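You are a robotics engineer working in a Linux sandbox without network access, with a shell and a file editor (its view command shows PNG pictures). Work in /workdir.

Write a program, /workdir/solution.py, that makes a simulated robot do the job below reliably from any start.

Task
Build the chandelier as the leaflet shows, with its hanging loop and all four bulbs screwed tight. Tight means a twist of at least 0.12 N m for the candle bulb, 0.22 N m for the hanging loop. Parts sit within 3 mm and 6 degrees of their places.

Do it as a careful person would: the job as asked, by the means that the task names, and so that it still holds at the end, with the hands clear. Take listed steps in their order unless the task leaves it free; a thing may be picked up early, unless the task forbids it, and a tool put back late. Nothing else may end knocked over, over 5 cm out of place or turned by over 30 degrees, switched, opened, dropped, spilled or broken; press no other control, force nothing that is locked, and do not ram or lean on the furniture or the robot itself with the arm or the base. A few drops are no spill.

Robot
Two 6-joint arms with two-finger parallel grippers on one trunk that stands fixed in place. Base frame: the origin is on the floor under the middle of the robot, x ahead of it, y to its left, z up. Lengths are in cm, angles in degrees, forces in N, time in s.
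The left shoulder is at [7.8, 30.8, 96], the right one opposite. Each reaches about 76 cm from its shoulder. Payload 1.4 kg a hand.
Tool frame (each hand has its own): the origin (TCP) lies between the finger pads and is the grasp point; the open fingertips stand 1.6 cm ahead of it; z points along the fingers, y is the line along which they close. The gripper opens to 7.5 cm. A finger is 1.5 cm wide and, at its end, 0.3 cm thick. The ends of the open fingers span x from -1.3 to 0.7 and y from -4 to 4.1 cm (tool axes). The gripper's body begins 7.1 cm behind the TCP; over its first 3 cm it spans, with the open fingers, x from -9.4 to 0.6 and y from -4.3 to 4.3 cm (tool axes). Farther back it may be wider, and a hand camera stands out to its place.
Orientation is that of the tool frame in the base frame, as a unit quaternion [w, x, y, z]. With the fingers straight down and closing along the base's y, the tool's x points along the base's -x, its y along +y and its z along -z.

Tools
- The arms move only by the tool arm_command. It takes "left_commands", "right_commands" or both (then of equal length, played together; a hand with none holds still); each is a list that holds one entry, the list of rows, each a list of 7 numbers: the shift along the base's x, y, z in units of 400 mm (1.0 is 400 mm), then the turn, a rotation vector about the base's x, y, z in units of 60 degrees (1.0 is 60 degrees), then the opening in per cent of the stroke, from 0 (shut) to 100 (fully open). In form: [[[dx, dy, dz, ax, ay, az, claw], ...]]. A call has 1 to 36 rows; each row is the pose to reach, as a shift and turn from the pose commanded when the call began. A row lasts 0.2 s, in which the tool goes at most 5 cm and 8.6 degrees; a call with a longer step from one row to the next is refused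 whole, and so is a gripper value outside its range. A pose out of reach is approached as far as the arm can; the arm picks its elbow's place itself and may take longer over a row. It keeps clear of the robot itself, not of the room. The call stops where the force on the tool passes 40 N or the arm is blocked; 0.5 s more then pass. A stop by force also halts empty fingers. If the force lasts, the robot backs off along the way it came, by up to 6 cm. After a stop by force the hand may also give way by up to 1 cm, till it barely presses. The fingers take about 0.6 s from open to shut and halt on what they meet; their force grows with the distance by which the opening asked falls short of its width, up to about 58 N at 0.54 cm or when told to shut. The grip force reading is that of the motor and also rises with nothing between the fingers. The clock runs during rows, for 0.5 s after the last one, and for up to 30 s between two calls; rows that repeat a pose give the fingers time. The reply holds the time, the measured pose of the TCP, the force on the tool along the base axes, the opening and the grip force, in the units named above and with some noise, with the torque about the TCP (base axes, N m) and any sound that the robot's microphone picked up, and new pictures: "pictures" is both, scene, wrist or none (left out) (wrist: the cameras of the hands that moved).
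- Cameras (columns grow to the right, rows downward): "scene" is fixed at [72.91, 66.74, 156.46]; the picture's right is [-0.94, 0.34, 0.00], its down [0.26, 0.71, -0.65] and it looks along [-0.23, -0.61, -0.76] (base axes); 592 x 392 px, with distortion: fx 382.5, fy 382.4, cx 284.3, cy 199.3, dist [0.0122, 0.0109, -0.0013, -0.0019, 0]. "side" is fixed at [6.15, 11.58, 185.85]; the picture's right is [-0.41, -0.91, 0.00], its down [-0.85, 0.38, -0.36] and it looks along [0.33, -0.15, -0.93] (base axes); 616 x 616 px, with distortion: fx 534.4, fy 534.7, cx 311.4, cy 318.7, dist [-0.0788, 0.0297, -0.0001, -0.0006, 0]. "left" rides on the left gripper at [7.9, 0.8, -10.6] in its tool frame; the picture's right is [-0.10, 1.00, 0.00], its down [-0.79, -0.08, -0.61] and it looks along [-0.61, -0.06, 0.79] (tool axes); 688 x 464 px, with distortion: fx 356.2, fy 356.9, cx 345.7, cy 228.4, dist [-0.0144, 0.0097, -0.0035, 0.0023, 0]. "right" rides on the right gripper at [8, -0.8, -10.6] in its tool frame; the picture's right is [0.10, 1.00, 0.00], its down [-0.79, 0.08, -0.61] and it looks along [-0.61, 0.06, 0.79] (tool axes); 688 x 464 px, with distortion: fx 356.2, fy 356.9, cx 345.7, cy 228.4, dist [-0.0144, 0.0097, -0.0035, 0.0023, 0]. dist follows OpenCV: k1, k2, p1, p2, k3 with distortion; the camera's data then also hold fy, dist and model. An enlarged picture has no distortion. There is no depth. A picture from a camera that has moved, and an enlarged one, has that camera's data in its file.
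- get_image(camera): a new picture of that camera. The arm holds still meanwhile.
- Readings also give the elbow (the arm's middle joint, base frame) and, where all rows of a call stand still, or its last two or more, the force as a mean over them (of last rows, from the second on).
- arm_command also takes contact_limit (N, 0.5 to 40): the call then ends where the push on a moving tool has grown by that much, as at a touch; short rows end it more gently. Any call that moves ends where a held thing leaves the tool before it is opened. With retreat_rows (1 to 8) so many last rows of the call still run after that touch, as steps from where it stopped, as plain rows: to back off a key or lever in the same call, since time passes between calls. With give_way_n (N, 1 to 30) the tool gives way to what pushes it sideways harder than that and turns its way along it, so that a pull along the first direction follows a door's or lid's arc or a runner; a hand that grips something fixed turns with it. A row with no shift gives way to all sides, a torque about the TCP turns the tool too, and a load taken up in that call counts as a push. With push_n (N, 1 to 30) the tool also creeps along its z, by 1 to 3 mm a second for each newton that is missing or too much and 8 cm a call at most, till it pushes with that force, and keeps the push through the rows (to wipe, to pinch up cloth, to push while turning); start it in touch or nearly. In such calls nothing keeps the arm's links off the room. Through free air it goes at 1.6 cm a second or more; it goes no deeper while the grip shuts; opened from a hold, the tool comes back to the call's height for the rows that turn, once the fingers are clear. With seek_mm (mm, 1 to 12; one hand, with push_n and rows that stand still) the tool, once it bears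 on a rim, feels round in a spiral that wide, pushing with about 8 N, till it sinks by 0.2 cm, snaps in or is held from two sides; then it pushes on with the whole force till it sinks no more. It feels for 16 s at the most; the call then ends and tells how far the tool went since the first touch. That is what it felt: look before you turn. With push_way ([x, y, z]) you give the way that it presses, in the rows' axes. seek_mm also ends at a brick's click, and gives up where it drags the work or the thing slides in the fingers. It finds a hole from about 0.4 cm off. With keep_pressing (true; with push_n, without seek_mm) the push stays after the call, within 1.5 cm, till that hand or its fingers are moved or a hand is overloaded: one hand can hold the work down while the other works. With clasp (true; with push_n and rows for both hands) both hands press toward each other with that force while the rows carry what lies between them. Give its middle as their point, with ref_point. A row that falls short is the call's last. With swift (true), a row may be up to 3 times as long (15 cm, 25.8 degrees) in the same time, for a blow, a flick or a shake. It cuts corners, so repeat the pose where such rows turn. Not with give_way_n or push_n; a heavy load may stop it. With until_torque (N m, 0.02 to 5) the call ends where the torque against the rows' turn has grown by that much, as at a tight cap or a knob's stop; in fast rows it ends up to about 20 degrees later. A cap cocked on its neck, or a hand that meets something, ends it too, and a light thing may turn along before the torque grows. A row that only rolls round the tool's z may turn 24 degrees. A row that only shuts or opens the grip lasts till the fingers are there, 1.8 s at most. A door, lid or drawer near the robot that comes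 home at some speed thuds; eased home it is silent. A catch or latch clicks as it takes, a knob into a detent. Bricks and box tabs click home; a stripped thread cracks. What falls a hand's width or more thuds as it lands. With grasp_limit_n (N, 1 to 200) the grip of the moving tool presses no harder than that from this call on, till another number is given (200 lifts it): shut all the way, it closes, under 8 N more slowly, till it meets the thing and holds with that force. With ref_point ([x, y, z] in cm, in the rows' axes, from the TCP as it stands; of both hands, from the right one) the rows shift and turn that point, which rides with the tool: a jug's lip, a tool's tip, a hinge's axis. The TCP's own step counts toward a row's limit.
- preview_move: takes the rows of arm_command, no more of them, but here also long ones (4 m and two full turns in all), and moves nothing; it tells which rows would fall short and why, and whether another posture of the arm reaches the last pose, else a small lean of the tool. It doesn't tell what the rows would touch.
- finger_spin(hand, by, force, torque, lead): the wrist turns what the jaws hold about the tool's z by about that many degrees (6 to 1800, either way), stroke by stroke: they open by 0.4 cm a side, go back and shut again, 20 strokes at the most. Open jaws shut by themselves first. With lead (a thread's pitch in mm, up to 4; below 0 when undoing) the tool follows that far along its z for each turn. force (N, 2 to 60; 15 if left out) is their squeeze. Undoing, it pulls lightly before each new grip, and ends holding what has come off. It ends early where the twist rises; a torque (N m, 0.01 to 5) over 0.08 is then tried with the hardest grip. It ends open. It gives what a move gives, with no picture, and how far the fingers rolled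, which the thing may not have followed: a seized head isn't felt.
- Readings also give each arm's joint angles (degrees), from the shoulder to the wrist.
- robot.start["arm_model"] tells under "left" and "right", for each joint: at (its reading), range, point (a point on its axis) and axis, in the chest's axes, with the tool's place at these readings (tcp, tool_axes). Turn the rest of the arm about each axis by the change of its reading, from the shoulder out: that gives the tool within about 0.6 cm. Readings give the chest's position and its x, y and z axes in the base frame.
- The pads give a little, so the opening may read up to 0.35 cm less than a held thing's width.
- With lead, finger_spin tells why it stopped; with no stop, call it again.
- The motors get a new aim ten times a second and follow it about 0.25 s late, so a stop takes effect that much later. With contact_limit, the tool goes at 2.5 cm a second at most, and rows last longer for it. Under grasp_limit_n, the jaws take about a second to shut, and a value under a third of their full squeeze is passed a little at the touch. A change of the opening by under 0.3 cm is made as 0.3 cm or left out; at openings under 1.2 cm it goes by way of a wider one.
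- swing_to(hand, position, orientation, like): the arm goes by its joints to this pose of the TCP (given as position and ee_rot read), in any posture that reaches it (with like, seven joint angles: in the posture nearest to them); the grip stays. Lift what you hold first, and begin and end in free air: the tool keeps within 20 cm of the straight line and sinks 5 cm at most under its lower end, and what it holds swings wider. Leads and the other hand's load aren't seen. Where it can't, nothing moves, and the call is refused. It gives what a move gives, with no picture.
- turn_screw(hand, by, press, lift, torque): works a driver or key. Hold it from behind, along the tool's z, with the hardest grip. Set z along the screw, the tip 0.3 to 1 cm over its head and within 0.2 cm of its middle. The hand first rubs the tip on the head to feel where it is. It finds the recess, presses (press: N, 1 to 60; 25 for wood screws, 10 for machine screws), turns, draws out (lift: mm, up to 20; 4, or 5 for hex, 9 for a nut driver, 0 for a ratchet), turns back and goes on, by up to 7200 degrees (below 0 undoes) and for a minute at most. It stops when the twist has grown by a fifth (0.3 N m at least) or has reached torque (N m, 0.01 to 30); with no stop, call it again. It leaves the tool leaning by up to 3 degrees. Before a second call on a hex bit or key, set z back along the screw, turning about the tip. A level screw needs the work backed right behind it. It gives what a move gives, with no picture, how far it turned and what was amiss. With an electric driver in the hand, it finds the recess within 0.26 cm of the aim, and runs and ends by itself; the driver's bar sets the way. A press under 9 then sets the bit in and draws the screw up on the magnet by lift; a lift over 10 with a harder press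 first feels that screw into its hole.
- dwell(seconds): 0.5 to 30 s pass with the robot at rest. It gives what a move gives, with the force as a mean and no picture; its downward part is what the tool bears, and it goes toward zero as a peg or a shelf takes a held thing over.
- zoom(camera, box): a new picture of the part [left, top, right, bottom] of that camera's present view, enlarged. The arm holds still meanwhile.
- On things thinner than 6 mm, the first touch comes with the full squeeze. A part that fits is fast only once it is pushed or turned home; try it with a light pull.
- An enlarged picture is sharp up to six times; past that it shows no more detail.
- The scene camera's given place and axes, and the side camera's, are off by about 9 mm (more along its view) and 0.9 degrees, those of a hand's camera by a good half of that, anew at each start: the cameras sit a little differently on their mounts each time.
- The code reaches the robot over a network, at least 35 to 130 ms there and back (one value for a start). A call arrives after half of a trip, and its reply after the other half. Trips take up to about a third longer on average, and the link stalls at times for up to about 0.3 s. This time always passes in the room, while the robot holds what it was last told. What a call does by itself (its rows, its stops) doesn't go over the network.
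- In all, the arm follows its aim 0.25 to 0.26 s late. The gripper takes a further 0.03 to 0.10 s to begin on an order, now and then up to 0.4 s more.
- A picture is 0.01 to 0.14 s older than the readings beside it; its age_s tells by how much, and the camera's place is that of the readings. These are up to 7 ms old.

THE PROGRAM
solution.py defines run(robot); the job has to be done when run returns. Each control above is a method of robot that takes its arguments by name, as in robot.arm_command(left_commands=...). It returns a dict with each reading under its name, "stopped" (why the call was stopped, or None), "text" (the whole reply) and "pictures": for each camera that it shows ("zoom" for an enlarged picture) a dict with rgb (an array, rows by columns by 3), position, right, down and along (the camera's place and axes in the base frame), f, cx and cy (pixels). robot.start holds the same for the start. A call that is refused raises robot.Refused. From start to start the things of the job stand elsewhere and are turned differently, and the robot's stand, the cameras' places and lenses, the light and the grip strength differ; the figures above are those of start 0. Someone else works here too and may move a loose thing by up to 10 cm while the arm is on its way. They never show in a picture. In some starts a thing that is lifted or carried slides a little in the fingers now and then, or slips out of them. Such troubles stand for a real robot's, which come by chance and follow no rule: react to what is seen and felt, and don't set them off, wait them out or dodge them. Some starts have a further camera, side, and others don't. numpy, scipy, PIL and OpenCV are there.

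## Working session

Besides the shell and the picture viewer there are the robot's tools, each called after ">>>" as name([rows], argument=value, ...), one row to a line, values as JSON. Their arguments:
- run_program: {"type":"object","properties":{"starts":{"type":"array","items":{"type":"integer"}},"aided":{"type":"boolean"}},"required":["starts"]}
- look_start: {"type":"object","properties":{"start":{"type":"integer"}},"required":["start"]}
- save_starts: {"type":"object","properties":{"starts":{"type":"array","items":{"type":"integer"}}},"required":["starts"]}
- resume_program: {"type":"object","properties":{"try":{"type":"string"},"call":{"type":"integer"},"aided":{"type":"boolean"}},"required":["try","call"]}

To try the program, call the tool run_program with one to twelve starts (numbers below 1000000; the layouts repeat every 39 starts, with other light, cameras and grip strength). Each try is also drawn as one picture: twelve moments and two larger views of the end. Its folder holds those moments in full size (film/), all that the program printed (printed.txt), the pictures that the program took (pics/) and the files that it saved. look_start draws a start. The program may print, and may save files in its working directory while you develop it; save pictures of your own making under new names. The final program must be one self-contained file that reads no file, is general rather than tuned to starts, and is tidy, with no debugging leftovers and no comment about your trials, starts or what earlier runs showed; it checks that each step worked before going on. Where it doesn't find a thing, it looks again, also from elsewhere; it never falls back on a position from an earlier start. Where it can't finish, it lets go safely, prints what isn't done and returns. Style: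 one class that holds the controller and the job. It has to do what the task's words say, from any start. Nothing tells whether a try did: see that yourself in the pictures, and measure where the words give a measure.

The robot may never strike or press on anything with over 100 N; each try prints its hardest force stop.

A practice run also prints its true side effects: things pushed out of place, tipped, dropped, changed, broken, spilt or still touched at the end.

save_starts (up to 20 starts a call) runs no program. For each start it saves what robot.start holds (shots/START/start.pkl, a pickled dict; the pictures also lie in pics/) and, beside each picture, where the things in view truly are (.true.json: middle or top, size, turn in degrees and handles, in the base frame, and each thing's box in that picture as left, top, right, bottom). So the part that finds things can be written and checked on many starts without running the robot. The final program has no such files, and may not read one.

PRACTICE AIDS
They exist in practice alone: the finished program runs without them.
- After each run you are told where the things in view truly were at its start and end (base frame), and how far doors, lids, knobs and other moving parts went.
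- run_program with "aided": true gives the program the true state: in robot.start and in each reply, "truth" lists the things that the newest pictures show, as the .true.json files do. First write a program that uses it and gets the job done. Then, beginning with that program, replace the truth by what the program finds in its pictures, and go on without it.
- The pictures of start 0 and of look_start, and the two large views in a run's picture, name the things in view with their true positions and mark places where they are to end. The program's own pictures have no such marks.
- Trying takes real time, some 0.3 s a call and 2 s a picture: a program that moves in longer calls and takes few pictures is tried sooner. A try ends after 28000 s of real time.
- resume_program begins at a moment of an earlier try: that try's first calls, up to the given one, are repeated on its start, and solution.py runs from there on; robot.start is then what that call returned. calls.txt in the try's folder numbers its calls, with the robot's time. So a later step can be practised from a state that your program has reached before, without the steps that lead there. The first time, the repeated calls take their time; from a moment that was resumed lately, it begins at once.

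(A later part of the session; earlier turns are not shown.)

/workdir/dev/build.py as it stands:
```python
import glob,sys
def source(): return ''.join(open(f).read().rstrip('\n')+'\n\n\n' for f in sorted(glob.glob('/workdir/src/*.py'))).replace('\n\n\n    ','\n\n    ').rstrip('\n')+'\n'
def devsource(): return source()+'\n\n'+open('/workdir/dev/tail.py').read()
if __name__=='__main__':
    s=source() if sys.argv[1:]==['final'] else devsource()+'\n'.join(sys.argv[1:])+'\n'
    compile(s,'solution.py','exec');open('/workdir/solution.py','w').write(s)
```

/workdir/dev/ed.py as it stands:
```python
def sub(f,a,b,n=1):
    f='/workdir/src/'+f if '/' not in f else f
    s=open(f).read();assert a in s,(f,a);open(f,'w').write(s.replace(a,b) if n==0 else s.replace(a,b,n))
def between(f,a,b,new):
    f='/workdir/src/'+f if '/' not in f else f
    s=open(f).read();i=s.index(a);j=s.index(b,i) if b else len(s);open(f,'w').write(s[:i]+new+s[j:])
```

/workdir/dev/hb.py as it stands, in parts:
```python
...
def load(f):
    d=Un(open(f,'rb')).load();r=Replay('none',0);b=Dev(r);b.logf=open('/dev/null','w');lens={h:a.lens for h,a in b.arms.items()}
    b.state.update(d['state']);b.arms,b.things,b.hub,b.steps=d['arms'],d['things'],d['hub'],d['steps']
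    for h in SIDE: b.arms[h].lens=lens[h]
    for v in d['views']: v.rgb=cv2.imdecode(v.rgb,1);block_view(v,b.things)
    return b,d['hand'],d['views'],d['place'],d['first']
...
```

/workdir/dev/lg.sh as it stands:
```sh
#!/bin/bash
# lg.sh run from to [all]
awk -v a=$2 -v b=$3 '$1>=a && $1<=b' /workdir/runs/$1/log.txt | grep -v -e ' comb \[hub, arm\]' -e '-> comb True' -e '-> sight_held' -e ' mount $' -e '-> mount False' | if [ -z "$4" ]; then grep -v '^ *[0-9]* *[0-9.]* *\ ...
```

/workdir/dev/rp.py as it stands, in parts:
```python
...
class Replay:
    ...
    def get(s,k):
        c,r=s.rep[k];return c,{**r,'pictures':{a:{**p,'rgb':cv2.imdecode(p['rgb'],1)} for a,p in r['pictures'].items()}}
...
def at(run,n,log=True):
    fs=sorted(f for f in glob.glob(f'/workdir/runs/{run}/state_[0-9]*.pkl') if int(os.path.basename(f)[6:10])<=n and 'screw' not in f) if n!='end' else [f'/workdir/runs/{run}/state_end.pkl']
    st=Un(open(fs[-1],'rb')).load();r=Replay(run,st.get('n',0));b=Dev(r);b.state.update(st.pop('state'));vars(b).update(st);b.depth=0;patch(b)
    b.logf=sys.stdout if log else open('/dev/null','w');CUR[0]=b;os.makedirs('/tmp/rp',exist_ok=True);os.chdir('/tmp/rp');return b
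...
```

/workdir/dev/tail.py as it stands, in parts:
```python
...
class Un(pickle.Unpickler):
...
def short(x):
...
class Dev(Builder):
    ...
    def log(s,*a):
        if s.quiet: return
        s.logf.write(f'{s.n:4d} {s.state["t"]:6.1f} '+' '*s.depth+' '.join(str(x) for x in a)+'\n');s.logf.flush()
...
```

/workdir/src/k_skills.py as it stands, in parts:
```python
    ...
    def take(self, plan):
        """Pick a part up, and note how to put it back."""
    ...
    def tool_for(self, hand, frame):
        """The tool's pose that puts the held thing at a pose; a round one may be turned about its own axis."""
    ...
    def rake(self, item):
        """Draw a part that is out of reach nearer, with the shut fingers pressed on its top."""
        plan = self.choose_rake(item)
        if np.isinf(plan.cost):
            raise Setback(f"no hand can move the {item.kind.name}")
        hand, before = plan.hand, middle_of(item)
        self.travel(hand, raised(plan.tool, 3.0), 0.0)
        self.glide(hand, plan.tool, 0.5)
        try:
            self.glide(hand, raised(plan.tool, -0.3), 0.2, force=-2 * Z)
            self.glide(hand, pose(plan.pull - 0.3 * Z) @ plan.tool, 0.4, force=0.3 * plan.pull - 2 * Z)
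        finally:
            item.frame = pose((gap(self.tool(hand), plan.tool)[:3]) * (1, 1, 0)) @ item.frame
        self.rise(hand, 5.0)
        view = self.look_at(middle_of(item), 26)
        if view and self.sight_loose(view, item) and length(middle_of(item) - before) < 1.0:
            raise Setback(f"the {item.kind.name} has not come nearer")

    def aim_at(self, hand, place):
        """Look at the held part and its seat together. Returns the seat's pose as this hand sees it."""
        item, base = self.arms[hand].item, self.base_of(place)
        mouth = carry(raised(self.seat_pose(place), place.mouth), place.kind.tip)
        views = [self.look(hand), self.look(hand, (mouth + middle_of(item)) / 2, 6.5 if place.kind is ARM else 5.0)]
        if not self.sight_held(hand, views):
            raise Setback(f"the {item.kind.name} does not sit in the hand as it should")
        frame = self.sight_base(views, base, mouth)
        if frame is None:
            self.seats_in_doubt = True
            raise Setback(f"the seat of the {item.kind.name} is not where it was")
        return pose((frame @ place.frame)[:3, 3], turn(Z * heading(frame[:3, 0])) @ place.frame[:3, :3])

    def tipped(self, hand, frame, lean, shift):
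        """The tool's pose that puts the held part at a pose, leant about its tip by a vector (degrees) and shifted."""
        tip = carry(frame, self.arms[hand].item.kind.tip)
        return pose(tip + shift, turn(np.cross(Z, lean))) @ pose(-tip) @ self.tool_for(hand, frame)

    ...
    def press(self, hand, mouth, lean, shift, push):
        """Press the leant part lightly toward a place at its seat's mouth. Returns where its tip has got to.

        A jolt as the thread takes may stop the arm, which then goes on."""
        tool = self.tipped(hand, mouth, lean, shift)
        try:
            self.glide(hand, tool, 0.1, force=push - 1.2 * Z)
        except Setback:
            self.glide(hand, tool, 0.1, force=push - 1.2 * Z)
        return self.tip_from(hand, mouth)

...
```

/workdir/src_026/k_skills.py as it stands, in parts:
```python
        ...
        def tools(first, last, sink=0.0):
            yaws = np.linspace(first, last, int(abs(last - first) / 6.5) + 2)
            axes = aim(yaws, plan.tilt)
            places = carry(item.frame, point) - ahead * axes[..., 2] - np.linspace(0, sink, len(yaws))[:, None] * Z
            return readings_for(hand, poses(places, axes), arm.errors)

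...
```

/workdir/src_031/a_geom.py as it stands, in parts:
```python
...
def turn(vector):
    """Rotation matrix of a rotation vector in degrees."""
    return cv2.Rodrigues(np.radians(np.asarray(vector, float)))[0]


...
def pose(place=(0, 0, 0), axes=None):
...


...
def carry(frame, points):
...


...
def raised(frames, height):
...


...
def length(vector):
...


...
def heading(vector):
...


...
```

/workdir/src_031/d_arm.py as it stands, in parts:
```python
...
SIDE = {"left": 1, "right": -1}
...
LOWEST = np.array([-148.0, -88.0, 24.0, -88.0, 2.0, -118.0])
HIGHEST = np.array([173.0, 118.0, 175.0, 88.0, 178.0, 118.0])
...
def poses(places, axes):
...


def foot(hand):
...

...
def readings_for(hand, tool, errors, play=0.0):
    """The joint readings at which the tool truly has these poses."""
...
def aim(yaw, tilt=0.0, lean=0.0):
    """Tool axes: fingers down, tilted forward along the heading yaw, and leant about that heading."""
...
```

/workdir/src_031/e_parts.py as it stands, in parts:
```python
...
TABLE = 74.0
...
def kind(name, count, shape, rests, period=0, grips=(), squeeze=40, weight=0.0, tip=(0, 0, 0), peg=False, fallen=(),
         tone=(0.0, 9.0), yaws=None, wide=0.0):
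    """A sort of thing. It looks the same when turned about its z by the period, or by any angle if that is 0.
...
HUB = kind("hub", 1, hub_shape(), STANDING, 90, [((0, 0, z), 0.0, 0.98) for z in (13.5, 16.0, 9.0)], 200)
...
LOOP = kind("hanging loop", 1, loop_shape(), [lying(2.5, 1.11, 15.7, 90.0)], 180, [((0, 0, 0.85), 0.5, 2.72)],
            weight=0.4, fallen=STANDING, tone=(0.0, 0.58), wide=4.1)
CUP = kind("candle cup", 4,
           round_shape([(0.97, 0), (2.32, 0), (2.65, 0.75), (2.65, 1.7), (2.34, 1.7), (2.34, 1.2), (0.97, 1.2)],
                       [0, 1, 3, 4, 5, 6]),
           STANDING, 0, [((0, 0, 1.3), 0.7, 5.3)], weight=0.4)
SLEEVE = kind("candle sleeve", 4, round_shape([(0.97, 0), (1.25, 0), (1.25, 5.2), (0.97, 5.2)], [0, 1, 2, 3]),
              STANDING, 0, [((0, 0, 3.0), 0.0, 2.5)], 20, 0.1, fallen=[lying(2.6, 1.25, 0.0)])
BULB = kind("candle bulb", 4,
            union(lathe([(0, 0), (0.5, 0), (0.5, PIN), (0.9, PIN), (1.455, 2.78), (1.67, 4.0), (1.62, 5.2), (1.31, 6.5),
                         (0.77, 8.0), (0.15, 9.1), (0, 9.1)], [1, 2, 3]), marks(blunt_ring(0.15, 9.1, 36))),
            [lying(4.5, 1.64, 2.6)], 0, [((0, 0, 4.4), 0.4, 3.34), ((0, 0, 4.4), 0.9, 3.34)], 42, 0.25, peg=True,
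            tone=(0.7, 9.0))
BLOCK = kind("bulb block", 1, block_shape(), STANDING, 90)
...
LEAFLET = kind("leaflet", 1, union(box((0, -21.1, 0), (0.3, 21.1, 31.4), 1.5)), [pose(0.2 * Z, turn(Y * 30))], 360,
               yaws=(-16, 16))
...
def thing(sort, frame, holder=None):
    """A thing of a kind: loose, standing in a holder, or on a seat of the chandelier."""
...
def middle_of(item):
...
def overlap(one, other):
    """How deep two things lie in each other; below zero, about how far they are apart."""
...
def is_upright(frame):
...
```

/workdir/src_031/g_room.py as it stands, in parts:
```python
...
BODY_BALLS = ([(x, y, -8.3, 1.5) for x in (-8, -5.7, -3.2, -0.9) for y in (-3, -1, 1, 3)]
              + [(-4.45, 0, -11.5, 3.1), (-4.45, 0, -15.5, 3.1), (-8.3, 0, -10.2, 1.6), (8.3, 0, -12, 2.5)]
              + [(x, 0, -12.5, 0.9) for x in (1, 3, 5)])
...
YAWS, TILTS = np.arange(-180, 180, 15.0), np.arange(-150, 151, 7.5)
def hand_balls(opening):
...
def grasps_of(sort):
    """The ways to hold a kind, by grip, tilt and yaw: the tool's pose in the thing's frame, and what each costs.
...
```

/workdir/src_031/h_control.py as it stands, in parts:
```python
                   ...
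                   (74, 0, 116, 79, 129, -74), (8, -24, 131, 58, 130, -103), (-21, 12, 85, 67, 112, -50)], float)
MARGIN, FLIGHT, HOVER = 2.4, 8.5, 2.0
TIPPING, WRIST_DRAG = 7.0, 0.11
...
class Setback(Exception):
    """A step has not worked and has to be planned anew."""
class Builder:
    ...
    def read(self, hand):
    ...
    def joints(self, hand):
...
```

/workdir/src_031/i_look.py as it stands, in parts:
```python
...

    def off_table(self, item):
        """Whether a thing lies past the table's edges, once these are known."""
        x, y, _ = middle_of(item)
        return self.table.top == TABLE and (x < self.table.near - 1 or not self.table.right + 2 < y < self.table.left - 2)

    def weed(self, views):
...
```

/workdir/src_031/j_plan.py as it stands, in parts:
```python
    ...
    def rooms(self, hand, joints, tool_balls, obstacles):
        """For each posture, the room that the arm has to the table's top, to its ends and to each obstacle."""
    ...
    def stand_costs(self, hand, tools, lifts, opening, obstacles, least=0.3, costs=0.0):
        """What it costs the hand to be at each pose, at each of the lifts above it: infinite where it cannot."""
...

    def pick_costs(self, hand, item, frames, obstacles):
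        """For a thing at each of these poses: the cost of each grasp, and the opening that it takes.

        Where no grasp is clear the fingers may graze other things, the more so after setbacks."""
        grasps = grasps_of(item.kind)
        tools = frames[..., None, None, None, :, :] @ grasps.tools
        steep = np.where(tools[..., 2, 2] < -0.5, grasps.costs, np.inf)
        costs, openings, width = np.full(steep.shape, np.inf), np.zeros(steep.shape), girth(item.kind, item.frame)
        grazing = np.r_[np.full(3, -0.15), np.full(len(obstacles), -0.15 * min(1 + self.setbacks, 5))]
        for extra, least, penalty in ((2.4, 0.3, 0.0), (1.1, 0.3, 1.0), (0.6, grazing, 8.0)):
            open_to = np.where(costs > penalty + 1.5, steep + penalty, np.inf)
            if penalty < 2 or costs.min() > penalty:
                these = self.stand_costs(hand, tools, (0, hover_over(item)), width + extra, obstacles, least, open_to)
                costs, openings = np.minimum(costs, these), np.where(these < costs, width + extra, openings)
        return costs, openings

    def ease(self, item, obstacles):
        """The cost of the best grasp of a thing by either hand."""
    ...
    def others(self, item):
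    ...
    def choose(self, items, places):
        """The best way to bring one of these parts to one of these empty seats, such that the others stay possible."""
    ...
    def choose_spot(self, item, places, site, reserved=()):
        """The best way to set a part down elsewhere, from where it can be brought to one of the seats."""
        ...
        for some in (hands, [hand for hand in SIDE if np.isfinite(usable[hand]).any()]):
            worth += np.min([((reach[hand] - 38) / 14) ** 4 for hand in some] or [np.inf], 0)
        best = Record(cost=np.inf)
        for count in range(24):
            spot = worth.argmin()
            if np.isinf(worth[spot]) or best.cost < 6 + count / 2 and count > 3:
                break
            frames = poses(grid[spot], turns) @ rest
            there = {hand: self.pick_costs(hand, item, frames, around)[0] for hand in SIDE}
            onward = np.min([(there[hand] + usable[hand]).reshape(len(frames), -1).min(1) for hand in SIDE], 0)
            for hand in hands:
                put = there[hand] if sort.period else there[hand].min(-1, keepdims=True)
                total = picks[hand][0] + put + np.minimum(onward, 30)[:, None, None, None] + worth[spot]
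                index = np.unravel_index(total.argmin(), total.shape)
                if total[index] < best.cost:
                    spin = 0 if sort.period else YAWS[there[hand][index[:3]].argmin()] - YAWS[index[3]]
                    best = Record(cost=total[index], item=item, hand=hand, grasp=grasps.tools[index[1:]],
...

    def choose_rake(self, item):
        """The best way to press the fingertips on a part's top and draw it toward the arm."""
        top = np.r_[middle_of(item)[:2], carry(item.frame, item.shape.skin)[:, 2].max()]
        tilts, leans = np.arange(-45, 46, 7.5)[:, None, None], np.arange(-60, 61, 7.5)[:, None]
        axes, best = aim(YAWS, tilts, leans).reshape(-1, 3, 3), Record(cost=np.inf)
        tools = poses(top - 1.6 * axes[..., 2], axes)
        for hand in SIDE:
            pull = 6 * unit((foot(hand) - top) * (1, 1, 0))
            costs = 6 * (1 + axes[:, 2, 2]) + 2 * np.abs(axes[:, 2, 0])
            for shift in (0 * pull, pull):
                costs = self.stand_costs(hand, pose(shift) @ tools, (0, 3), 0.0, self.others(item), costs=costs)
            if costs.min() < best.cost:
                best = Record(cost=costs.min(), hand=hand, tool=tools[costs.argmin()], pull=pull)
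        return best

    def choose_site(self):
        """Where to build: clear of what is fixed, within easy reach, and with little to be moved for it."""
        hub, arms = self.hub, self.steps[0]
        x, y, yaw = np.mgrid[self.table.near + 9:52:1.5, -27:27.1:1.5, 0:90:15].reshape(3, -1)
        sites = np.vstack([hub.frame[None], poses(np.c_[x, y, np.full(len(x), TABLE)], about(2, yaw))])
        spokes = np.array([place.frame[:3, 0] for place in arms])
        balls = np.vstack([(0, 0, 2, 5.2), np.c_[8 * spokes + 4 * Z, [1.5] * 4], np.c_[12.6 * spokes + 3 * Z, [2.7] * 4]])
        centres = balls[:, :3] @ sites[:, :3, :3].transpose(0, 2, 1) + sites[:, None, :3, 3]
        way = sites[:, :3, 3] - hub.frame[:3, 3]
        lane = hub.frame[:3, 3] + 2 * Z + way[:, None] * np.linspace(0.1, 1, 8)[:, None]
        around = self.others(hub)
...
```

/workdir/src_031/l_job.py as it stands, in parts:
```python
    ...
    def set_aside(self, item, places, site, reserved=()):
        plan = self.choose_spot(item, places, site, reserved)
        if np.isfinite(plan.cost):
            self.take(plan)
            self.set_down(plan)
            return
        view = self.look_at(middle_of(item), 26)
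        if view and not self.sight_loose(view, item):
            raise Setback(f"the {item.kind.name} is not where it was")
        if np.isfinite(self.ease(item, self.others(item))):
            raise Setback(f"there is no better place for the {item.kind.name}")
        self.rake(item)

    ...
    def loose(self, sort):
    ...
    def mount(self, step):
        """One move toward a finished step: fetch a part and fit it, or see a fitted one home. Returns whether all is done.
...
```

View /workdir/runs/032_start61/film.png

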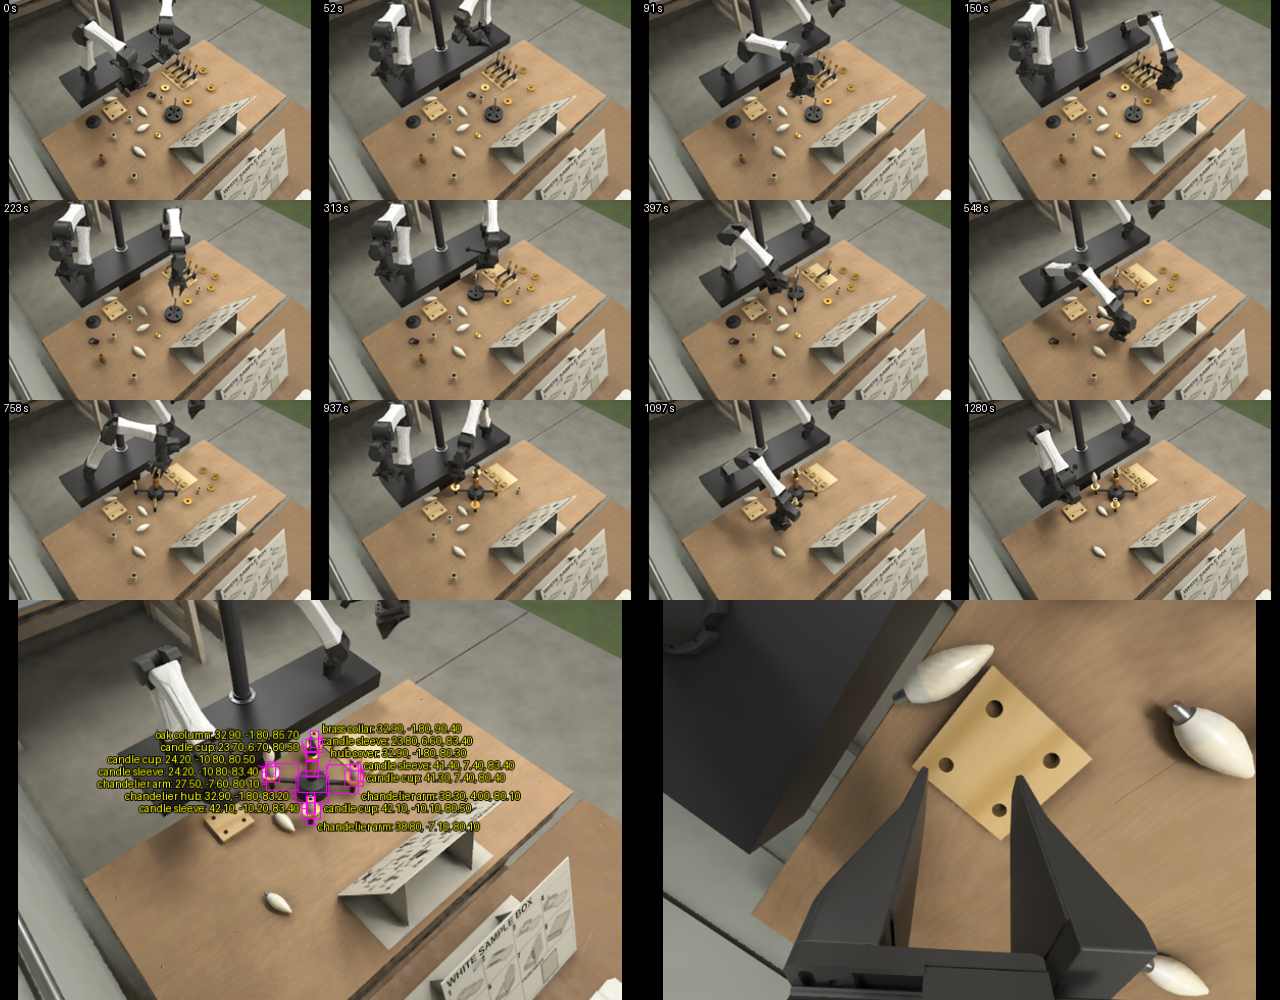

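```bash
cd /workdir/dev; cat > t14.py <<'E'
from rp import *
b=at('032_start61',633,False);b.setbacks=0
item=min(b.loose(BULB),key=lambda t:middle_of(t)[0]);g=grasps_of(BULB)
blk=[t for t in b.things if t.kind is BLOCK][0]
print(item.frame,blk.frame,vars(b.table),'overlap',overlap(item,blk))
def show(p): print([(TILTS[j].item(),YAWS[k].item(),round(float(p[i,j,k]),1),(item.frame@grasps_of(item.kind).tools[i,j,k])[:3,2].round(2).tolist()) for i,j,k in sorted(np.argwhere(np.isfinite(p)),key=lambda q:p[tuple(q)])[:6]],np.isfinite(p).sum())
for hand in SIDE:
    print(hand);show(b.pick_costs(hand,item,item.frame,[t for t in b.others(item) if t is not blk])[0])
b.setbacks=2;p=b.pick_costs('right',item,item.frame,b.others(item))[0];show(p)
tool=item.frame@g.tools[np.unravel_index(p.argmin(),p.shape)];j=readings_for('right',tool[None],b.arms['right'].errors);print(j,LOWEST,HIGHEST,b.rooms('right',j,hand_balls(3.94),[blk]))
for n in (634,636,638,644): r=b.robot.get(n)[1];print(r['right_joint angles'],r['text'][:300])
b.setbacks=0
PINK=kind('pin',1,BULB.shape,BULB.rests,0,[((0,0,0.7),0.5,1.0),((0,0,0.7),0.9,1.0)]);item.kind=PINK
for hand in SIDE: print(hand);show(b.pick_costs(hand,item,item.frame,b.others(item))[0])
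E
PYTHONPATH=$PYTHONPATH:. python t14.py; grep -e "-> choose {.*bulb" ../runs/030_start22/log.txt | cut -c1-200; cat ../src/d_arm.py
```

```text
[[ -0.02  -0.91   0.41  16.1 ]
 [ -0.04   0.41   0.91 -30.08]
 [ -1.     0.    -0.05  75.86]
 [  0.     0.     0.     1.  ]] [[  1.    -0.01   0.    26.11]
 [  0.01   1.     0.   -28.28]
 [ -0.    -0.     1.    74.01]
 [  0.     0.     0.     1.  ]] {'near': np.float64(15.5), 'right': np.float64(-69.5), 'left': np.float64(60.5), 'top': 74.0} overlap -0.5710020661354065
left
[] 0
right
[(67.5, 30.0, 15.3, [-0.59, -0.19, -0.78]), (75.0, 30.0, 15.4, [-0.56, -0.07, -0.82]), (82.5, 30.0, 16.0, [-0.52, 0.05, -0.85]), (75.0, 15.0, 16.2, [-0.35, -0.17, -0.92]), (90.0, 30.0, 16.6, [-0.47, 0.17, -0.87]), (82.5, 15.0, 16.6, [-0.31, -0.05, -0.95])] 8
[(82.5, 15.0, 19.3, [-0.31, -0.05, -0.95])] 1
[[ 24.04  20.61 144.36  33.65  84.87 -42.2 ]] [-148.  -88.   24.  -88.    2. -118.] [173. 118. 175.  88. 178. 118.] [[ 0.44 35.08 -0.01 -0.39]]
[12.2, 8.0, 0.0, 136.6, 53.6, 83.6, -16.7] t: 1253.8
left_position: [17.17, 41.3, 104.06]
left_ee_rot: [0.196, -0.374, 0.903, 0.083]
left_force: [-0.7, 0.0, -0.2]
left_torque: [0.01, -0.03, 0.0]
left_opening: 3.69
left_grasp_force: 0.0
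left_joint angles: [-45.2, -35.1, 0.0, 115.1, 75.5, 90.1, -0.3]
left_elbow: [-3.3, 20.7, 117.62]
right_posi
[14.0, 14.5, 0.0, 139.4, 44.8, 84.0, -20.0] t: 1257.1
left_position: [17.17, 41.3, 104.06]
left_ee_rot: [0.196, -0.374, 0.903, 0.083]
left_force: [0.4, -0.5, -1.1]
left_torque: [0.0, -0.01, -0.01]
left_opening: 3.69
left_grasp_force: 0.2
left_joint angles: [-45.2, -35.1, 0.0, 115.1, 75.5, 90.1, -0.3]
left_elbow: [-3.3, 20.7, 117.62]
right_pos
[16.8, 18.5, 0.0, 141.1, 39.2, 84.4, -26.0] t: 1262.6
left_position: [17.17, 41.3, 104.06]
left_ee_rot: [0.196, -0.374, 0.903, 0.083]
left_force: [0.8, -0.6, 0.3]
left_torque: [0.01, -0.05, 0.03]
left_opening: 3.69
left_grasp_force: 0.1
left_joint angles: [-45.2, -35.1, 0.0, 115.1, 75.5, 90.1, -0.3]
left_elbow: [-3.3, 20.7, 117.62]
right_posi
[7.9, 9.1, 0.0, 138.7, 49.2, 84.5, -3.3] t: 1274.3
left_position: [17.15, 41.3, 104.07]
left_ee_rot: [0.196, -0.373, 0.903, 0.083]
left_force: [-0.6, 0.1, -0.2]
left_torque: [0.02, -0.01, 0.01]
left_opening: 3.69
left_grasp_force: 0.1
left_joint angles: [-45.2, -35.1, 0.0, 115.1, 75.5, 90.1, -0.3]
left_elbow: [-3.29, 20.6, 117.59]
right_po
left
[] 0
right
[] 0
 550 1101.1  -> choose {cost=5.19 item=bulb@[ 46.46 -23.07  75.64] seat=seat:bulb180 hand=right grasp=<[-0.87 -0.    4.63] tilt 75 yaw 0> opening=5.74 drop=0.86 yaw=240.00} 
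 621 1258.2  -> choose {cost=inf item=bulb@[ 56.3  -33.17  75.64] seat=seat:bulb0} cpu 0.5
 634 1294.5  -> choose {cost=2.46 item=bulb@[ 48.19 -32.66  75.67] seat=seat:bulb-90 hand=right grasp=<[-0.28 -0.    4.68] tilt 45 yaw 0> opening=5.74 drop=0.86 yaw=150.00} cpu 0.5
 708 1455.1  -> choose {cost=inf item=bulb@[ 37.05 -16.13  75.64] seat=seat:bulb0} 
 722 1499.6  -> choose {cost=3.30 item=bulb@[ 42.28 -34.42  75.71] seat=seat:bulb0 hand=right grasp=<[-0.75 -0.2   4.85] tilt 60 yaw -165> opening=5.74 drop=0.86 yaw=-45.00} 
 793 1654.9  -> choose {cost=inf item=bulb@[ 18.02 -26.15  75.63] seat=seat:bulb90} 
 796 1663.6  -> choose {cost=inf item=bulb@[ 17.99 -26.06  75.64] seat=seat:bulb90} 
 798 1666.1  -> choose {cost=inf item=bulb@[ 18.04 -26.04  75.66] seat=seat:bulb90} 
 800 1668.1  -> choose {cost=inf item=bulb@[ 18.03 -26.08  75.67] seat=seat:bulb90} 
 802 1671.4  -> choose {cost=inf item=bulb@[ 18.08 -26.04  75.69] seat=seat:bulb90} 
# ---------------------------------------------------------------- the arms

SIDE = {"left": 1, "right": -1}
OTHER = {"left": "right", "right": "left"}
LOWEST = np.array([-148.0, -88.0, 24.0, -88.0, 2.0, -118.0])
HIGHEST = np.array([173.0, 118.0, 175.0, 88.0, 178.0, 118.0])
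UPPER_ARM, FOREARM, WRIST, HAND = 26.4, np.array([24.5, 0.0, 6.0]), 7.41, np.array([4.4, 0.0, 16.62])
STROKE = 7.5
# The joints' stiffness (N m a radian), and how far friction makes them trail (degrees, and degrees per N m of load).
STIFFNESS = np.array([80.0, 80.0, 80.0, 10.0, 10.0, 10.0])
LAG, LAG_BY_LOAD = np.array([0.18, 0.12, 0.23, 0.13, 0.34, 0.22]), np.array([0.0, 0.072, 0.04, 0.316, 0.0, 0.0])
# The errors of an arm: joint zeros (6), shift (3) and tilt (2) of its foot, sag of the pitch joints (3),
# play of the first joint, shift (3) and turn (3) of the camera on its mount.
ERROR_MEAN = np.r_[np.zeros(11), 0.04, 0.1, 0.2, 0.135, np.zeros(6)]
ERROR_SPREAD = np.r_[0.5, 0.8, 1.2, 1.8, 1.4, 2.2, 0.8, 0.4, 0.5, 0.5, 1.2, 0.03, 0.1, 0.2, 0.02,
                     0.45, 0.45, 0.45, 0.35, 0.35, 0.35]


def about(axis, angles):
    """Rotation matrices about the x (0), y (1) or z (2) axis for an array of angles."""
    angles = np.radians(np.asarray(angles, float))
    result = np.zeros(angles.shape + (3, 3))
    i, j = (axis + 1) % 3, (axis + 2) % 3
    result[..., axis, axis] = 1
    result[..., i, i] = result[..., j, j] = np.cos(angles)
    result[..., j, i] = np.sin(angles)
    result[..., i, j] = -np.sin(angles)
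    return result


def poses(places, axes):
    places, axes = np.asarray(places, float), np.asarray(axes, float)
    result = np.zeros(np.broadcast_shapes(places.shape[:-1], axes.shape[:-2]) + (4, 4))
    result[..., :3, :3], result[..., :3, 3], result[..., 3, 3] = axes, places, 1
    return result


def foot(hand):
    return np.array([6.0, 30.0 * SIDE[hand], 96.0])


def links(hand, joints):
    """The frames of upper arm, forearm, wrist and tool for joint angles (any leading dimensions)."""
    q = np.moveaxis(np.asarray(joints, float), -1, 0)
    side = SIDE[hand]
    slew = about(2, -side * q[0])
    upper = slew @ about(1, q[1])
    fore = upper @ about(1, q[2] - 90)
    wrist = fore @ about(1, q[3] - 90)
    tool = wrist @ about(0, side * (q[4] - 90)) @ about(2, side * q[5]) @ DOWN
    shoulder = foot(hand) + 2.0 * slew[..., 0]
    elbow = shoulder + UPPER_ARM * upper[..., 2]
    pitch = elbow + fore @ FOREARM
    knuckle = pitch - WRIST * wrist[..., 2]
    return poses(shoulder, upper), poses(elbow, fore), poses(pitch, wrist), poses(knuckle + tool @ HAND, tool)


def joints_for(hand, tool):
    """Joint angles for tool poses; past the arm's reach the elbow's angle falls below its range."""
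    side = SIDE[hand]
    knuckle = tool[..., :3, 3] - tool[..., :3, :3] @ HAND - foot(hand)
    slew = np.degrees(np.arctan2(knuckle[..., 1], knuckle[..., 0]))
    local = about(2, -slew) @ tool[..., :3, :3] @ DOWN
    pitch = np.arctan2(local[..., 0, 2], local[..., 2, 2])
    yaw = -np.arcsin(np.clip(local[..., 1, 2], -1, 1))
    roll = np.arctan2(local[..., 1, 0], local[..., 1, 1])
    out = np.hypot(knuckle[..., 0], knuckle[..., 1]) - 2.0 + WRIST * np.sin(pitch)
    up = knuckle[..., 2] + WRIST * np.cos(pitch)
    span = np.hypot(out, up)
    cosine = (UPPER_ARM ** 2 + span ** 2 - FOREARM @ FOREARM) / (2 * UPPER_ARM * span)
    lean = np.arctan2(out, up) - np.arccos(np.clip(cosine, -1, 1))
    fore = np.arctan2(FOREARM[2], FOREARM[0]) - np.arctan2(up - UPPER_ARM * np.cos(lean), out - UPPER_ARM * np.sin(lean))
    angles = np.degrees([lean, fore - lean, pitch - fore, side * yaw, side * roll])
    return np.stack([-side * slew, angles[0], wrap(angles[1]) + 90, wrap(angles[2] + 90), angles[3] + 90, angles[4]], -1)


def joint_room(joints):
    return np.minimum(joints - LOWEST, HIGHEST - joints).min(-1)


def weight_torques(hand, joints):
    """The torques (N m) with which the arm's own weight loads its joints."""
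    upper, fore, wrist, tool = links(hand, joints)
    places = [frame[..., :3, 3] for frame in (upper, fore, wrist)] + [tool[..., :3, 3] - tool[..., :3, :3] @ (HAND - 3 * Z)]
    out = [(place * about(2, -SIDE[hand] * joints[..., 0])[..., 0]).sum(-1) * 0.098 for place in places]
    masses = [(1.4, (out[0] + out[1]) / 2), (0.9, (out[1] + out[2]) / 2), (0.4, out[2]), (0.9, out[3])]
    torques = np.zeros(np.shape(joints))
    for k, first in enumerate((0, 1, 3)):
        torques[..., k + 1] = sum(mass * (place - out[k]) for mass, place in masses[first:])
    return torques


def joint_errors(hand, joints, errors, play):
    """How far the joints truly stand from their readings."""
    return errors[:6] + np.r_[0, errors[11:14], 0, 0] * weight_torques(hand, joints) - np.eye(6)[0] * errors[14] * play


def joint_commands(hand, path, sides, loads):
    """What to command so that the soft joints follow a path from these sides under loads.

    A load is a point in the tool frame and the force (N, for each row or for all) that the tool exerts there."""
    changes = (links(hand, path[:, None] + np.eye(6))[3] - links(hand, path)[3][:, None])[..., :3, :]
    torques = sum(np.degrees((changes @ np.r_[point, 1] * force[..., None, :]).sum(-1)) / 100 for point, force in loads)
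    lag = LAG + LAG_BY_LOAD * np.abs(weight_torques(hand, path) - torques)
    return np.clip(path + np.degrees(torques / STIFFNESS) + sides * lag, LOWEST - 1, HIGHEST + 1)


def foot_error(hand, errors):
    return nudge(pose(foot(hand)), np.r_[errors[6:11], 0]) @ pose(-foot(hand))


def true_tool(hand, joints, errors, play=0.0):
    """Where the tool truly is at these joint readings."""
    return foot_error(hand, errors) @ links(hand, joints + joint_errors(hand, joints, errors, play))[3]


def readings_for(hand, tool, errors, play=0.0):
    """The joint readings at which the tool truly has these poses."""
    joints = joints_for(hand, inverse(foot_error(hand, errors)) @ tool)
    return joints - joint_errors(hand, joints - errors[:6], errors, play)


def aim(yaw, tilt=0.0, lean=0.0):
    """Tool axes: fingers down, tilted forward along the heading yaw, and leant about that heading."""
    return about(2, yaw) @ about(0, lean) @ about(1, -np.asarray(tilt)) @ DOWN
```

```bash
cd /workdir; grep -e "-> choose_rake {cost=[0-9]" -B3 runs/0[23]*/log.txt | grep -e sight_loose -e choose_rake | cut -c1-200
```

```text
runs/029_start10/log.txt- 497  978.5  -> sight_loose True cup@[75.07 44.2  74.81] 0.68 
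runs/029_start10/log.txt: 497  978.5   -> choose_rake {cost=2.22 hand=left tool=<[73.97 43.9  76.8 ] tilt 45 yaw -75> pull=[-5.88 -1.21  0.  ]} 
runs/032_start62/log.txt- 541 1034.3  -> sight_loose True sleeve@[ 77.47 -21.97  76.64] 0.71 
runs/032_start62/log.txt: 541 1034.3   -> choose_rake {cost=2.56 hand=right tool=<[ 76.2  -21.97  80.21] tilt 52 yaw 90> pull=[-5.96 -0.67  0.  ]} 
runs/032_start62/log.txt- 552 1057.3  -> sight_loose True sleeve@[ 74.11 -21.93  75.26] 0.7 
runs/032_start62/log.txt: 552 1057.3   -> choose_rake {cost=1.92 hand=right tool=<[ 72.98 -21.93  77.64] tilt 45 yaw 90> pull=[-5.96 -0.71  0.  ]} 
```

```bash
cd /workdir/dev; cat > t15.py <<'E'
from rp import *
import re
out=[]
for d in sorted(glob.glob('/workdir/runs/032_start*')):
    run=os.path.basename(d);L=open(d+'/log.txt').read().split('\n')
    calls=[(int(l.split()[0]),l.split()[3]) for l in L if ' . ' in l and ' tip ' in l and '-1.2]' in l]
    rep=Replay(run,0);fs=sorted(glob.glob(d+'/state_0*mount.pkl'));ns=[int(os.path.basename(f)[6:10]) for f in fs]
    by={}
    for n,h in calls: by.setdefault(max(k for k in range(len(ns)) if ns[k]<n),[]).append((n,h))
    for k,cs in by.items():
        st=Un(open(fs[k],'rb')).load();b=Dev(rep);b.state.update(st.pop('state'));vars(b).update(st);r=[]
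        obs=[t for t in b.things if t.seat or t.kind in(HUB,LEAFLET)]
        for n,h in cs:
            hand={'l':'left','r':'right'}[h];b.state.update({a:v for a,v in rep.rep[n][1].items() if a!='pictures'})
            rm=b.rooms(hand,b.joints(hand)[None],hand_balls(3)[-len(BODY_BALLS):],obs)[0];r.append((rm.min(),n,(['table','ends','trunk']+[short(o) for o in obs])[rm.argmin()]))
        out.append((*min(r),run))
out.sort();print(len(out));[print(o) for o in out[:16]]
E
PYTHONPATH=$PYTHONPATH:. python t15.py; W=200 ./lg.sh 032_start35 874 925 | grep sight_held
```

```text
240
(np.float64(-3.8454070448875424), 936, 'bulb@[45.75 -4.78 89.32]', '032_start35')
(np.float64(0.17317416191101076), 772, 'cup@[24.48 -6.86 80.38]', '032_start70')
(np.float64(0.27142693328857415), 257, 'arm@[39.17 -4.19 80.17]', '032_start70')
(np.float64(0.48846855163574254), 738, 'bulb@[42.21 -7.28 89.5 ]', '032_start34')
(np.float64(0.6623764228820801), 823, 'bulb@[24.61 -6.91 89.47]', '032_start34')
(np.float64(0.869186180114746), 266, 'arm@[30.23 18.09 80.1 ]', '032_start67')
(np.float64(0.9475689125061035), 836, 'bulb@[ 23.95 -10.51  89.34]', '032_start38')
(np.float64(0.9757334553141335), 203, 'trunk', '032_start37')
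(np.float64(1.0694952201843262), 178, 'arm@[44.45  5.1  80.02]', '032_start36')
(np.float64(1.3603645012053327), 173, 'trunk', '032_start67')
(np.float64(1.4582452945709228), 821, 'loop@[32.64 -5.98 93.96]', '032_start33')
(np.float64(1.557357633764184), 560, 'trunk', '032_start37')
(np.float64(1.5629788398742677), 462, 'loop@[32.39 -1.33 93.99]', '032_start61')
(np.float64(1.7109680347442626), 831, 'bulb@[47.49 -9.22 89.3 ]', '032_start36')
(np.float64(1.7888300590515136), 281, 'arm@[38.47 -7.12 80.09]', '032_start38')
(np.float64(1.8516059112548828), 153, 'arm@[44.42 10.24 80.01]', '032_start62')
 877 1773.8 fit sight_held .46 share 1.44 [.03 .13 -.29 -.06 -.1 .82]
 892 1805.3 fit sight_held .51 share 1.40 [-.07 .26 -.66 -.65 9.27 3.42]
 902 1829.7 fit sight_held .54 share 1.52 [-. -.03 -.11 -.03 .8 -1.01]
 914 1856.2 fit sight_held .53 share 1.51 [-. -. -.13 -.01 1.45 -.04]
 924 1878.9 fit sight_held .49 share 1.52 [-.01 .01 -.21 . 2.29 .22]
```

```bash
cd /workdir; cat > /tmp/e.py <<'E'
from ed import *
sub('k_skills.py','''        return pose((frame @ place.frame)[:3, 3], turn(Z * heading(frame[:3, 0])) @ place.frame[:3, :3])
''','''        frame = pose((frame @ place.frame)[:3, 3], turn(Z * heading(frame[:3, 0])) @ place.frame[:3, :3])
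        self.check_room(hand, self.tool_for(hand, raised(frame, place.mouth - 0.5)))
        return frame

    def check_room(self, hand, tool):
        """A part that has turned in the fingers may need a pose for which the arm has no room."""
        arm = self.arms[hand]
        joints = readings_for(hand, tool[None], arm.errors)
        if self.rooms(hand, joints, hand_balls(0.0)[-len(BODY_BALLS):], self.others(arm.item)).min() < -0.3:
            raise Setback(f"there is no room to fit the {arm.item.kind.name} as it is held")
''')
sub('k_skills.py','''        tool = self.tipped(hand, mouth, lean, shift)
        try:
''','''        tool = self.tipped(hand, mouth, lean, shift)
        self.check_room(hand, tool)
        try:
''')
sub('k_skills.py','"""Draw a part that is out of reach nearer, with the shut fingers pressed on its top."""','"""Draw a part to where it can be taken, with the shut fingers pressed on its top."""')
sub('k_skills.py','has not come nearer','has not gone along')
between('j_plan.py','    def choose_rake','    def choose_site','''    def choose_rake(self, item):
        """The best way to press the fingertips on a part's top and draw it to where it is easier to take.

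        A part that can roll is best drawn along its axis."""
        top, others = np.r_[middle_of(item)[:2], carry(item.frame, item.shape.skin)[:, 2].max()], self.others(item)
        tilts, leans = np.arange(-45, 46, 7.5)[:, None, None], np.arange(-60, 61, 7.5)[:, None]
        axes, best = aim(YAWS, tilts, leans).reshape(-1, 3, 3), Record(cost=np.inf)
        tools, rolls = poses(top - 1.6 * axes[..., 2], axes), not item.kind.period and not is_upright(item.frame)
        starts = {hand: self.stand_costs(hand, tools, (0, 3), 0.0, others, 1.0, 6 * (1 + axes[:, 2, 2]) + 2 * np.abs(axes[:, 2, 0]))
                  for hand in SIDE}
        for angle in YAWS:
            pull = turn(Z * (heading(item.frame[:3, 2]) + angle)) @ X * RAKE
            stops = [thing(item.kind, pose(share * pull) @ item.frame) for share in (0.3, 0.6, 1.0)]
            blocked = any(overlap(stop, other) > (-0.2 if other.kind.grips else 0.8) for stop in stops for other in others)
            if blocked or self.off_table(stops[-1], 3.0):
                continue
            worth = min(self.ease(stops[-1], others), 16) / 2 + 3 * rolls * np.sin(np.radians(angle)) ** 2
            for hand in SIDE:
                costs = self.stand_costs(hand, pose(pull) @ tools, (0, 3), 0.0, others, costs=starts[hand])
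                cost = costs.min() + worth + ((length((top + pull - foot(hand))[:2]) - 40) / 9) ** 2
                if cost < best.cost:
                    best = Record(cost=cost, hand=hand, tool=tools[costs.argmin()], pull=pull)
        return best

''')
sub('h_control.py','MARGIN, FLIGHT, HOVER = 2.4, 8.5, 2.0','MARGIN, FLIGHT, HOVER, RAKE = 2.4, 8.5, 2.0, 7.0')
sub('i_look.py','''    def off_table(self, item):
        """Whether a thing lies past the table's edges, once these are known."""
        x, y, _ = middle_of(item)
        return self.table.top == TABLE and (x < self.table.near - 1 or not self.table.right + 2 < y < self.table.left - 2)
''','''    def off_table(self, item, margin=-1.0):
        """Whether a thing lies past the table's edges or within a margin of them, once these are known."""
        (x, y, _), table = middle_of(item), self.table
        return table.top == TABLE and min(x - table.near, y - table.right - 3, table.left - y - 3) < margin
''')
sub('j_plan.py','''    def pick_costs(self, hand, item, frames, obstacles):''','''    def pick_costs(self, hand, item, frames, obstacles, graze=False):''')
sub('j_plan.py','''        Where no grasp is clear the fingers may graze other things, the more so after setbacks."""''','''        If told to, or where no grasp is clear, the fingers may graze other things, the more so after setbacks."""''')
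sub('j_plan.py','''            if penalty < 2 or costs.min() > penalty:''','''            if penalty < 2 or graze or costs.min() > penalty:''')
sub('j_plan.py','''        grazing = np.r_[np.full(3, -0.15), np''','''        grazing = np.r_[-0.15, -0.15, 0.3, np''')
sub('j_plan.py','''            there = {hand: self.pick_costs(hand, item, frames, around)[0] for hand in SIDE}''','''            there = {hand: self.pick_costs(hand, item, frames, around, 8 < picks[hand][0].min() < np.inf)[0] for hand in SIDE}''')
sub('l_job.py','''        if np.isfinite(self.ease(item, self.others(item))):
            raise Setback(f"there is no better''','''        if np.isfinite(self.ease(item, self.others(item))) and not self.setbacks:
            raise Setback(f"there is no better''')
E
PYTHONPATH=/workdir/dev python /tmp/e.py; cd dev; cat > t16.py <<'E'
from rp import *
import time
b=at('032_start65',244,False);item=b.loose(LOOP)[0];t=time.time()
print(short(b.choose_spot(item,b.steps[4],b.hub.frame)),time.time()-t);t=time.time();print(short(b.choose_rake(item)),time.time()-t)
for run,n in(('032_start61',629),('030_start22',793)):
    b=at(run,n,False);item=min(b.loose(BULB),key=lambda t:middle_of(t)[0]);t=time.time();p=b.choose_rake(item);print(short(p),time.time()-t)
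    if np.isfinite(p.cost):
        print(b.rooms(p.hand,readings_for(p.hand,p.tool[None],b.arms[p.hand].errors),hand_balls(0),[]),readings_for(p.hand,p.tool[None],b.arms[p.hand].errors),p.tool)
        for s in (0.6,0.8,1): print(b.ease(thing(BULB,pose(s*p.pull)@item.frame),b.others(item)))
for run,n,k in(('029_start10',496,CUP),('032_start62',540,SLEEVE),('032_start62',551,SLEEVE)):
    b=at(run,n,False);item=max(b.loose(k),key=lambda t:middle_of(t)[0]);print(short(item),short(b.choose_rake(item)))
E
PYTHONPATH=$PYTHONPATH:. python t16.py
```

```text
{cost=31.82 item=loop@[ 68.11 -32.53  75.03] hand=right grasp=<[-0.22  0.38  0.6 ] tilt 60 yaw -60> opening=3.32 holder=None goal=<[ 36.5  -41.09  75.79] tilt 74 yaw 0>} 11.666016101837158
{cost=6.50 hand=right tool=<[ 67.31 -32.53  78.44] tilt 30 yaw 90> pull=[-7.    0.04  0.  ]} 0.8653140068054199
{cost=17.59 hand=right tool=<[ 18.79 -26.5   78.6 ] tilt 38 yaw -120> pull=[2.86 6.39 0.  ]} 0.538339376449585
[[ 3.25 30.68  2.04]] [[  4.51  28.38 132.64  52.22  68.95 -60.3 ]] [[ -0.5   -0.69  -0.53  18.79]
 [ -0.87   0.4    0.3  -26.5 ]
 [  0.     0.61  -0.79  78.6 ]
 [  0.     0.     0.     1.  ]]
inf
17.574637215854924
15.71265856181144
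{cost=17.60 hand=right tool=<[ 18.87 -26.64  78.6 ] tilt 38 yaw -120> pull=[2.88 6.38 0.  ]} 0.5448596477508545
[[ 3.24 30.54  2.12]] [[  4.18  28.47 132.4   52.4   69.21 -60.18]] [[ -0.5   -0.69  -0.53  18.87]
 [ -0.87   0.4    0.3  -26.64]
 [  0.     0.61  -0.79  78.6 ]
 [  0.     0.     0.     1.  ]]
inf
17.873614045303682
15.872415190908283
cup@[75.2  44.26 74.85] {cost=10.18 hand=left tool=<[74.11 43.96 76.83] tilt 45 yaw -75> pull=[-6.84 -1.48  0.  ]}
sleeve@[ 77.49 -22.14  76.6 ] {cost=10.93 hand=right tool=<[ 76.22 -22.14  80.17] tilt 52 yaw 90> pull=[-6.84 -1.49  0.  ]}
sleeve@[ 74.24 -22.12  75.25] {cost=12.97 hand=right tool=<[ 73.11 -22.12  77.63] tilt 45 yaw 90> pull=[-6.99 -0.35  0.  ]}
```

```bash
cd /workdir/dev; cat > t16.py <<'E'
from rp import *
b=at('032_start61',629,False);item=min(b.loose(BULB),key=lambda t:middle_of(t)[0]);p=b.choose_rake(item);f0=item.frame
for s in (0.8,1,1.3):
    item.frame=pose(s*p.pull)@f0;c,o=b.pick_costs('right',item,item.frame,b.others(item))
    for q in sorted(np.argwhere(np.isfinite(c)),key=lambda q:c[tuple(q)])[:3]:
        tool=item.frame@grasps_of(BULB).tools[tuple(q)];j=readings_for('right',np.array([tool,raised(tool,4.5)]),b.arms['right'].errors)
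        r=b.rooms('right',j,hand_balls(o[tuple(q)]),b.others(item)).min(0);names=['table','ends','trunk']+[short(t) for t in b.others(item)]
        print(s,c[tuple(q)].round(1),TILTS[q[1]],YAWS[q[2]],j[0],[(names[k],round(float(r[k]),2)) for k in r.argsort()[:4]])
    print(short(b.choose([item],[x for x in b.steps[7] if not x.part])))
E
PYTHONPATH=$PYTHONPATH:. python t16.py
```

```text
0.8 17.6 97.5 30.0 [ 17.37  27.6  134.11  38.88  65.79 -48.84] [('block@[ 26.11 -28.28  74.96]', -0.11), ('table', -0.02), ('bulb@[ 23.78 -10.54  89.53]', 0.85), ('sleeve@[ 23.82 -10.56  83.45]', 1.07)]
0.8 22.7 97.5 15.0 [ 25.06  15.92 144.85  26.08  74.72 -39.15] [('block@[ 26.11 -28.28  74.96]', -0.06), ('bulb@[ 23.78 -10.54  89.53]', 0.28), ('table', 0.46), ('sleeve@[ 23.82 -10.56  83.45]', 0.57)]
0.8 23.8 97.5 15.0 [ 25.39  16.99 145.23  24.55  74.68 -38.82] [('table', -0.02), ('block@[ 26.11 -28.28  74.96]', 0.03), ('bulb@[ 23.78 -10.54  89.53]', 0.35), ('cup@[ 23.77 -10.47  80.45]', 0.41)]
{cost=27.81 item=bulb@[ 20.23 -20.9   75.64] seat=seat:bulb-90 hand=right grasp=<[-0.78 -0.45  4.4 ] tilt 90 yaw -150> opening=3.94 drop=0.86 yaw=90.00}
1 15.7 105.0 30.0 [ 15.63  25.19 136.95  33.76  60.65 -48.27] [('table', -0.06), ('block@[ 26.11 -28.28  74.96]', 0.51), ('bulb@[ 23.78 -10.54  89.53]', 0.65), ('sleeve@[ 23.82 -10.56  83.45]', 1.07)]
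1 15.9 112.5 30.0 [ 11.29  22.48 141.74  28.58  55.96 -50.27] [('table', -0.1), ('block@[ 26.11 -28.28  74.96]', 0.28), ('trunk', 1.25), ('bulb@[ 23.78 -10.54  89.53]', 1.77)]
{cost=inf item=bulb@[ 20.8  -19.62  75.64] seat=seat:bulb0}
1.3 16.4 120.0 30.0 [ 11.2   21.48 144.51  20.74  50.31 -46.76] [('table', -0.13), ('block@[ 26.11 -28.28  74.96]', 0.85), ('trunk', 0.87), ('bulb@[ 23.78 -10.54  89.53]', 1.3)]
1.3 16.7 112.5 30.0 [ 15.31  23.64 139.34  27.12  55.2  -45.52] [('table', -0.1), ('bulb@[ 23.78 -10.54  89.53]', 0.28), ('sleeve@[ 23.82 -10.56  83.45]', 0.67), ('arm@[26.99 -7.17 80.12]', 1.04)]
{cost=inf item=bulb@[ 21.66 -17.7   75.64] seat=seat:bulb0}
```

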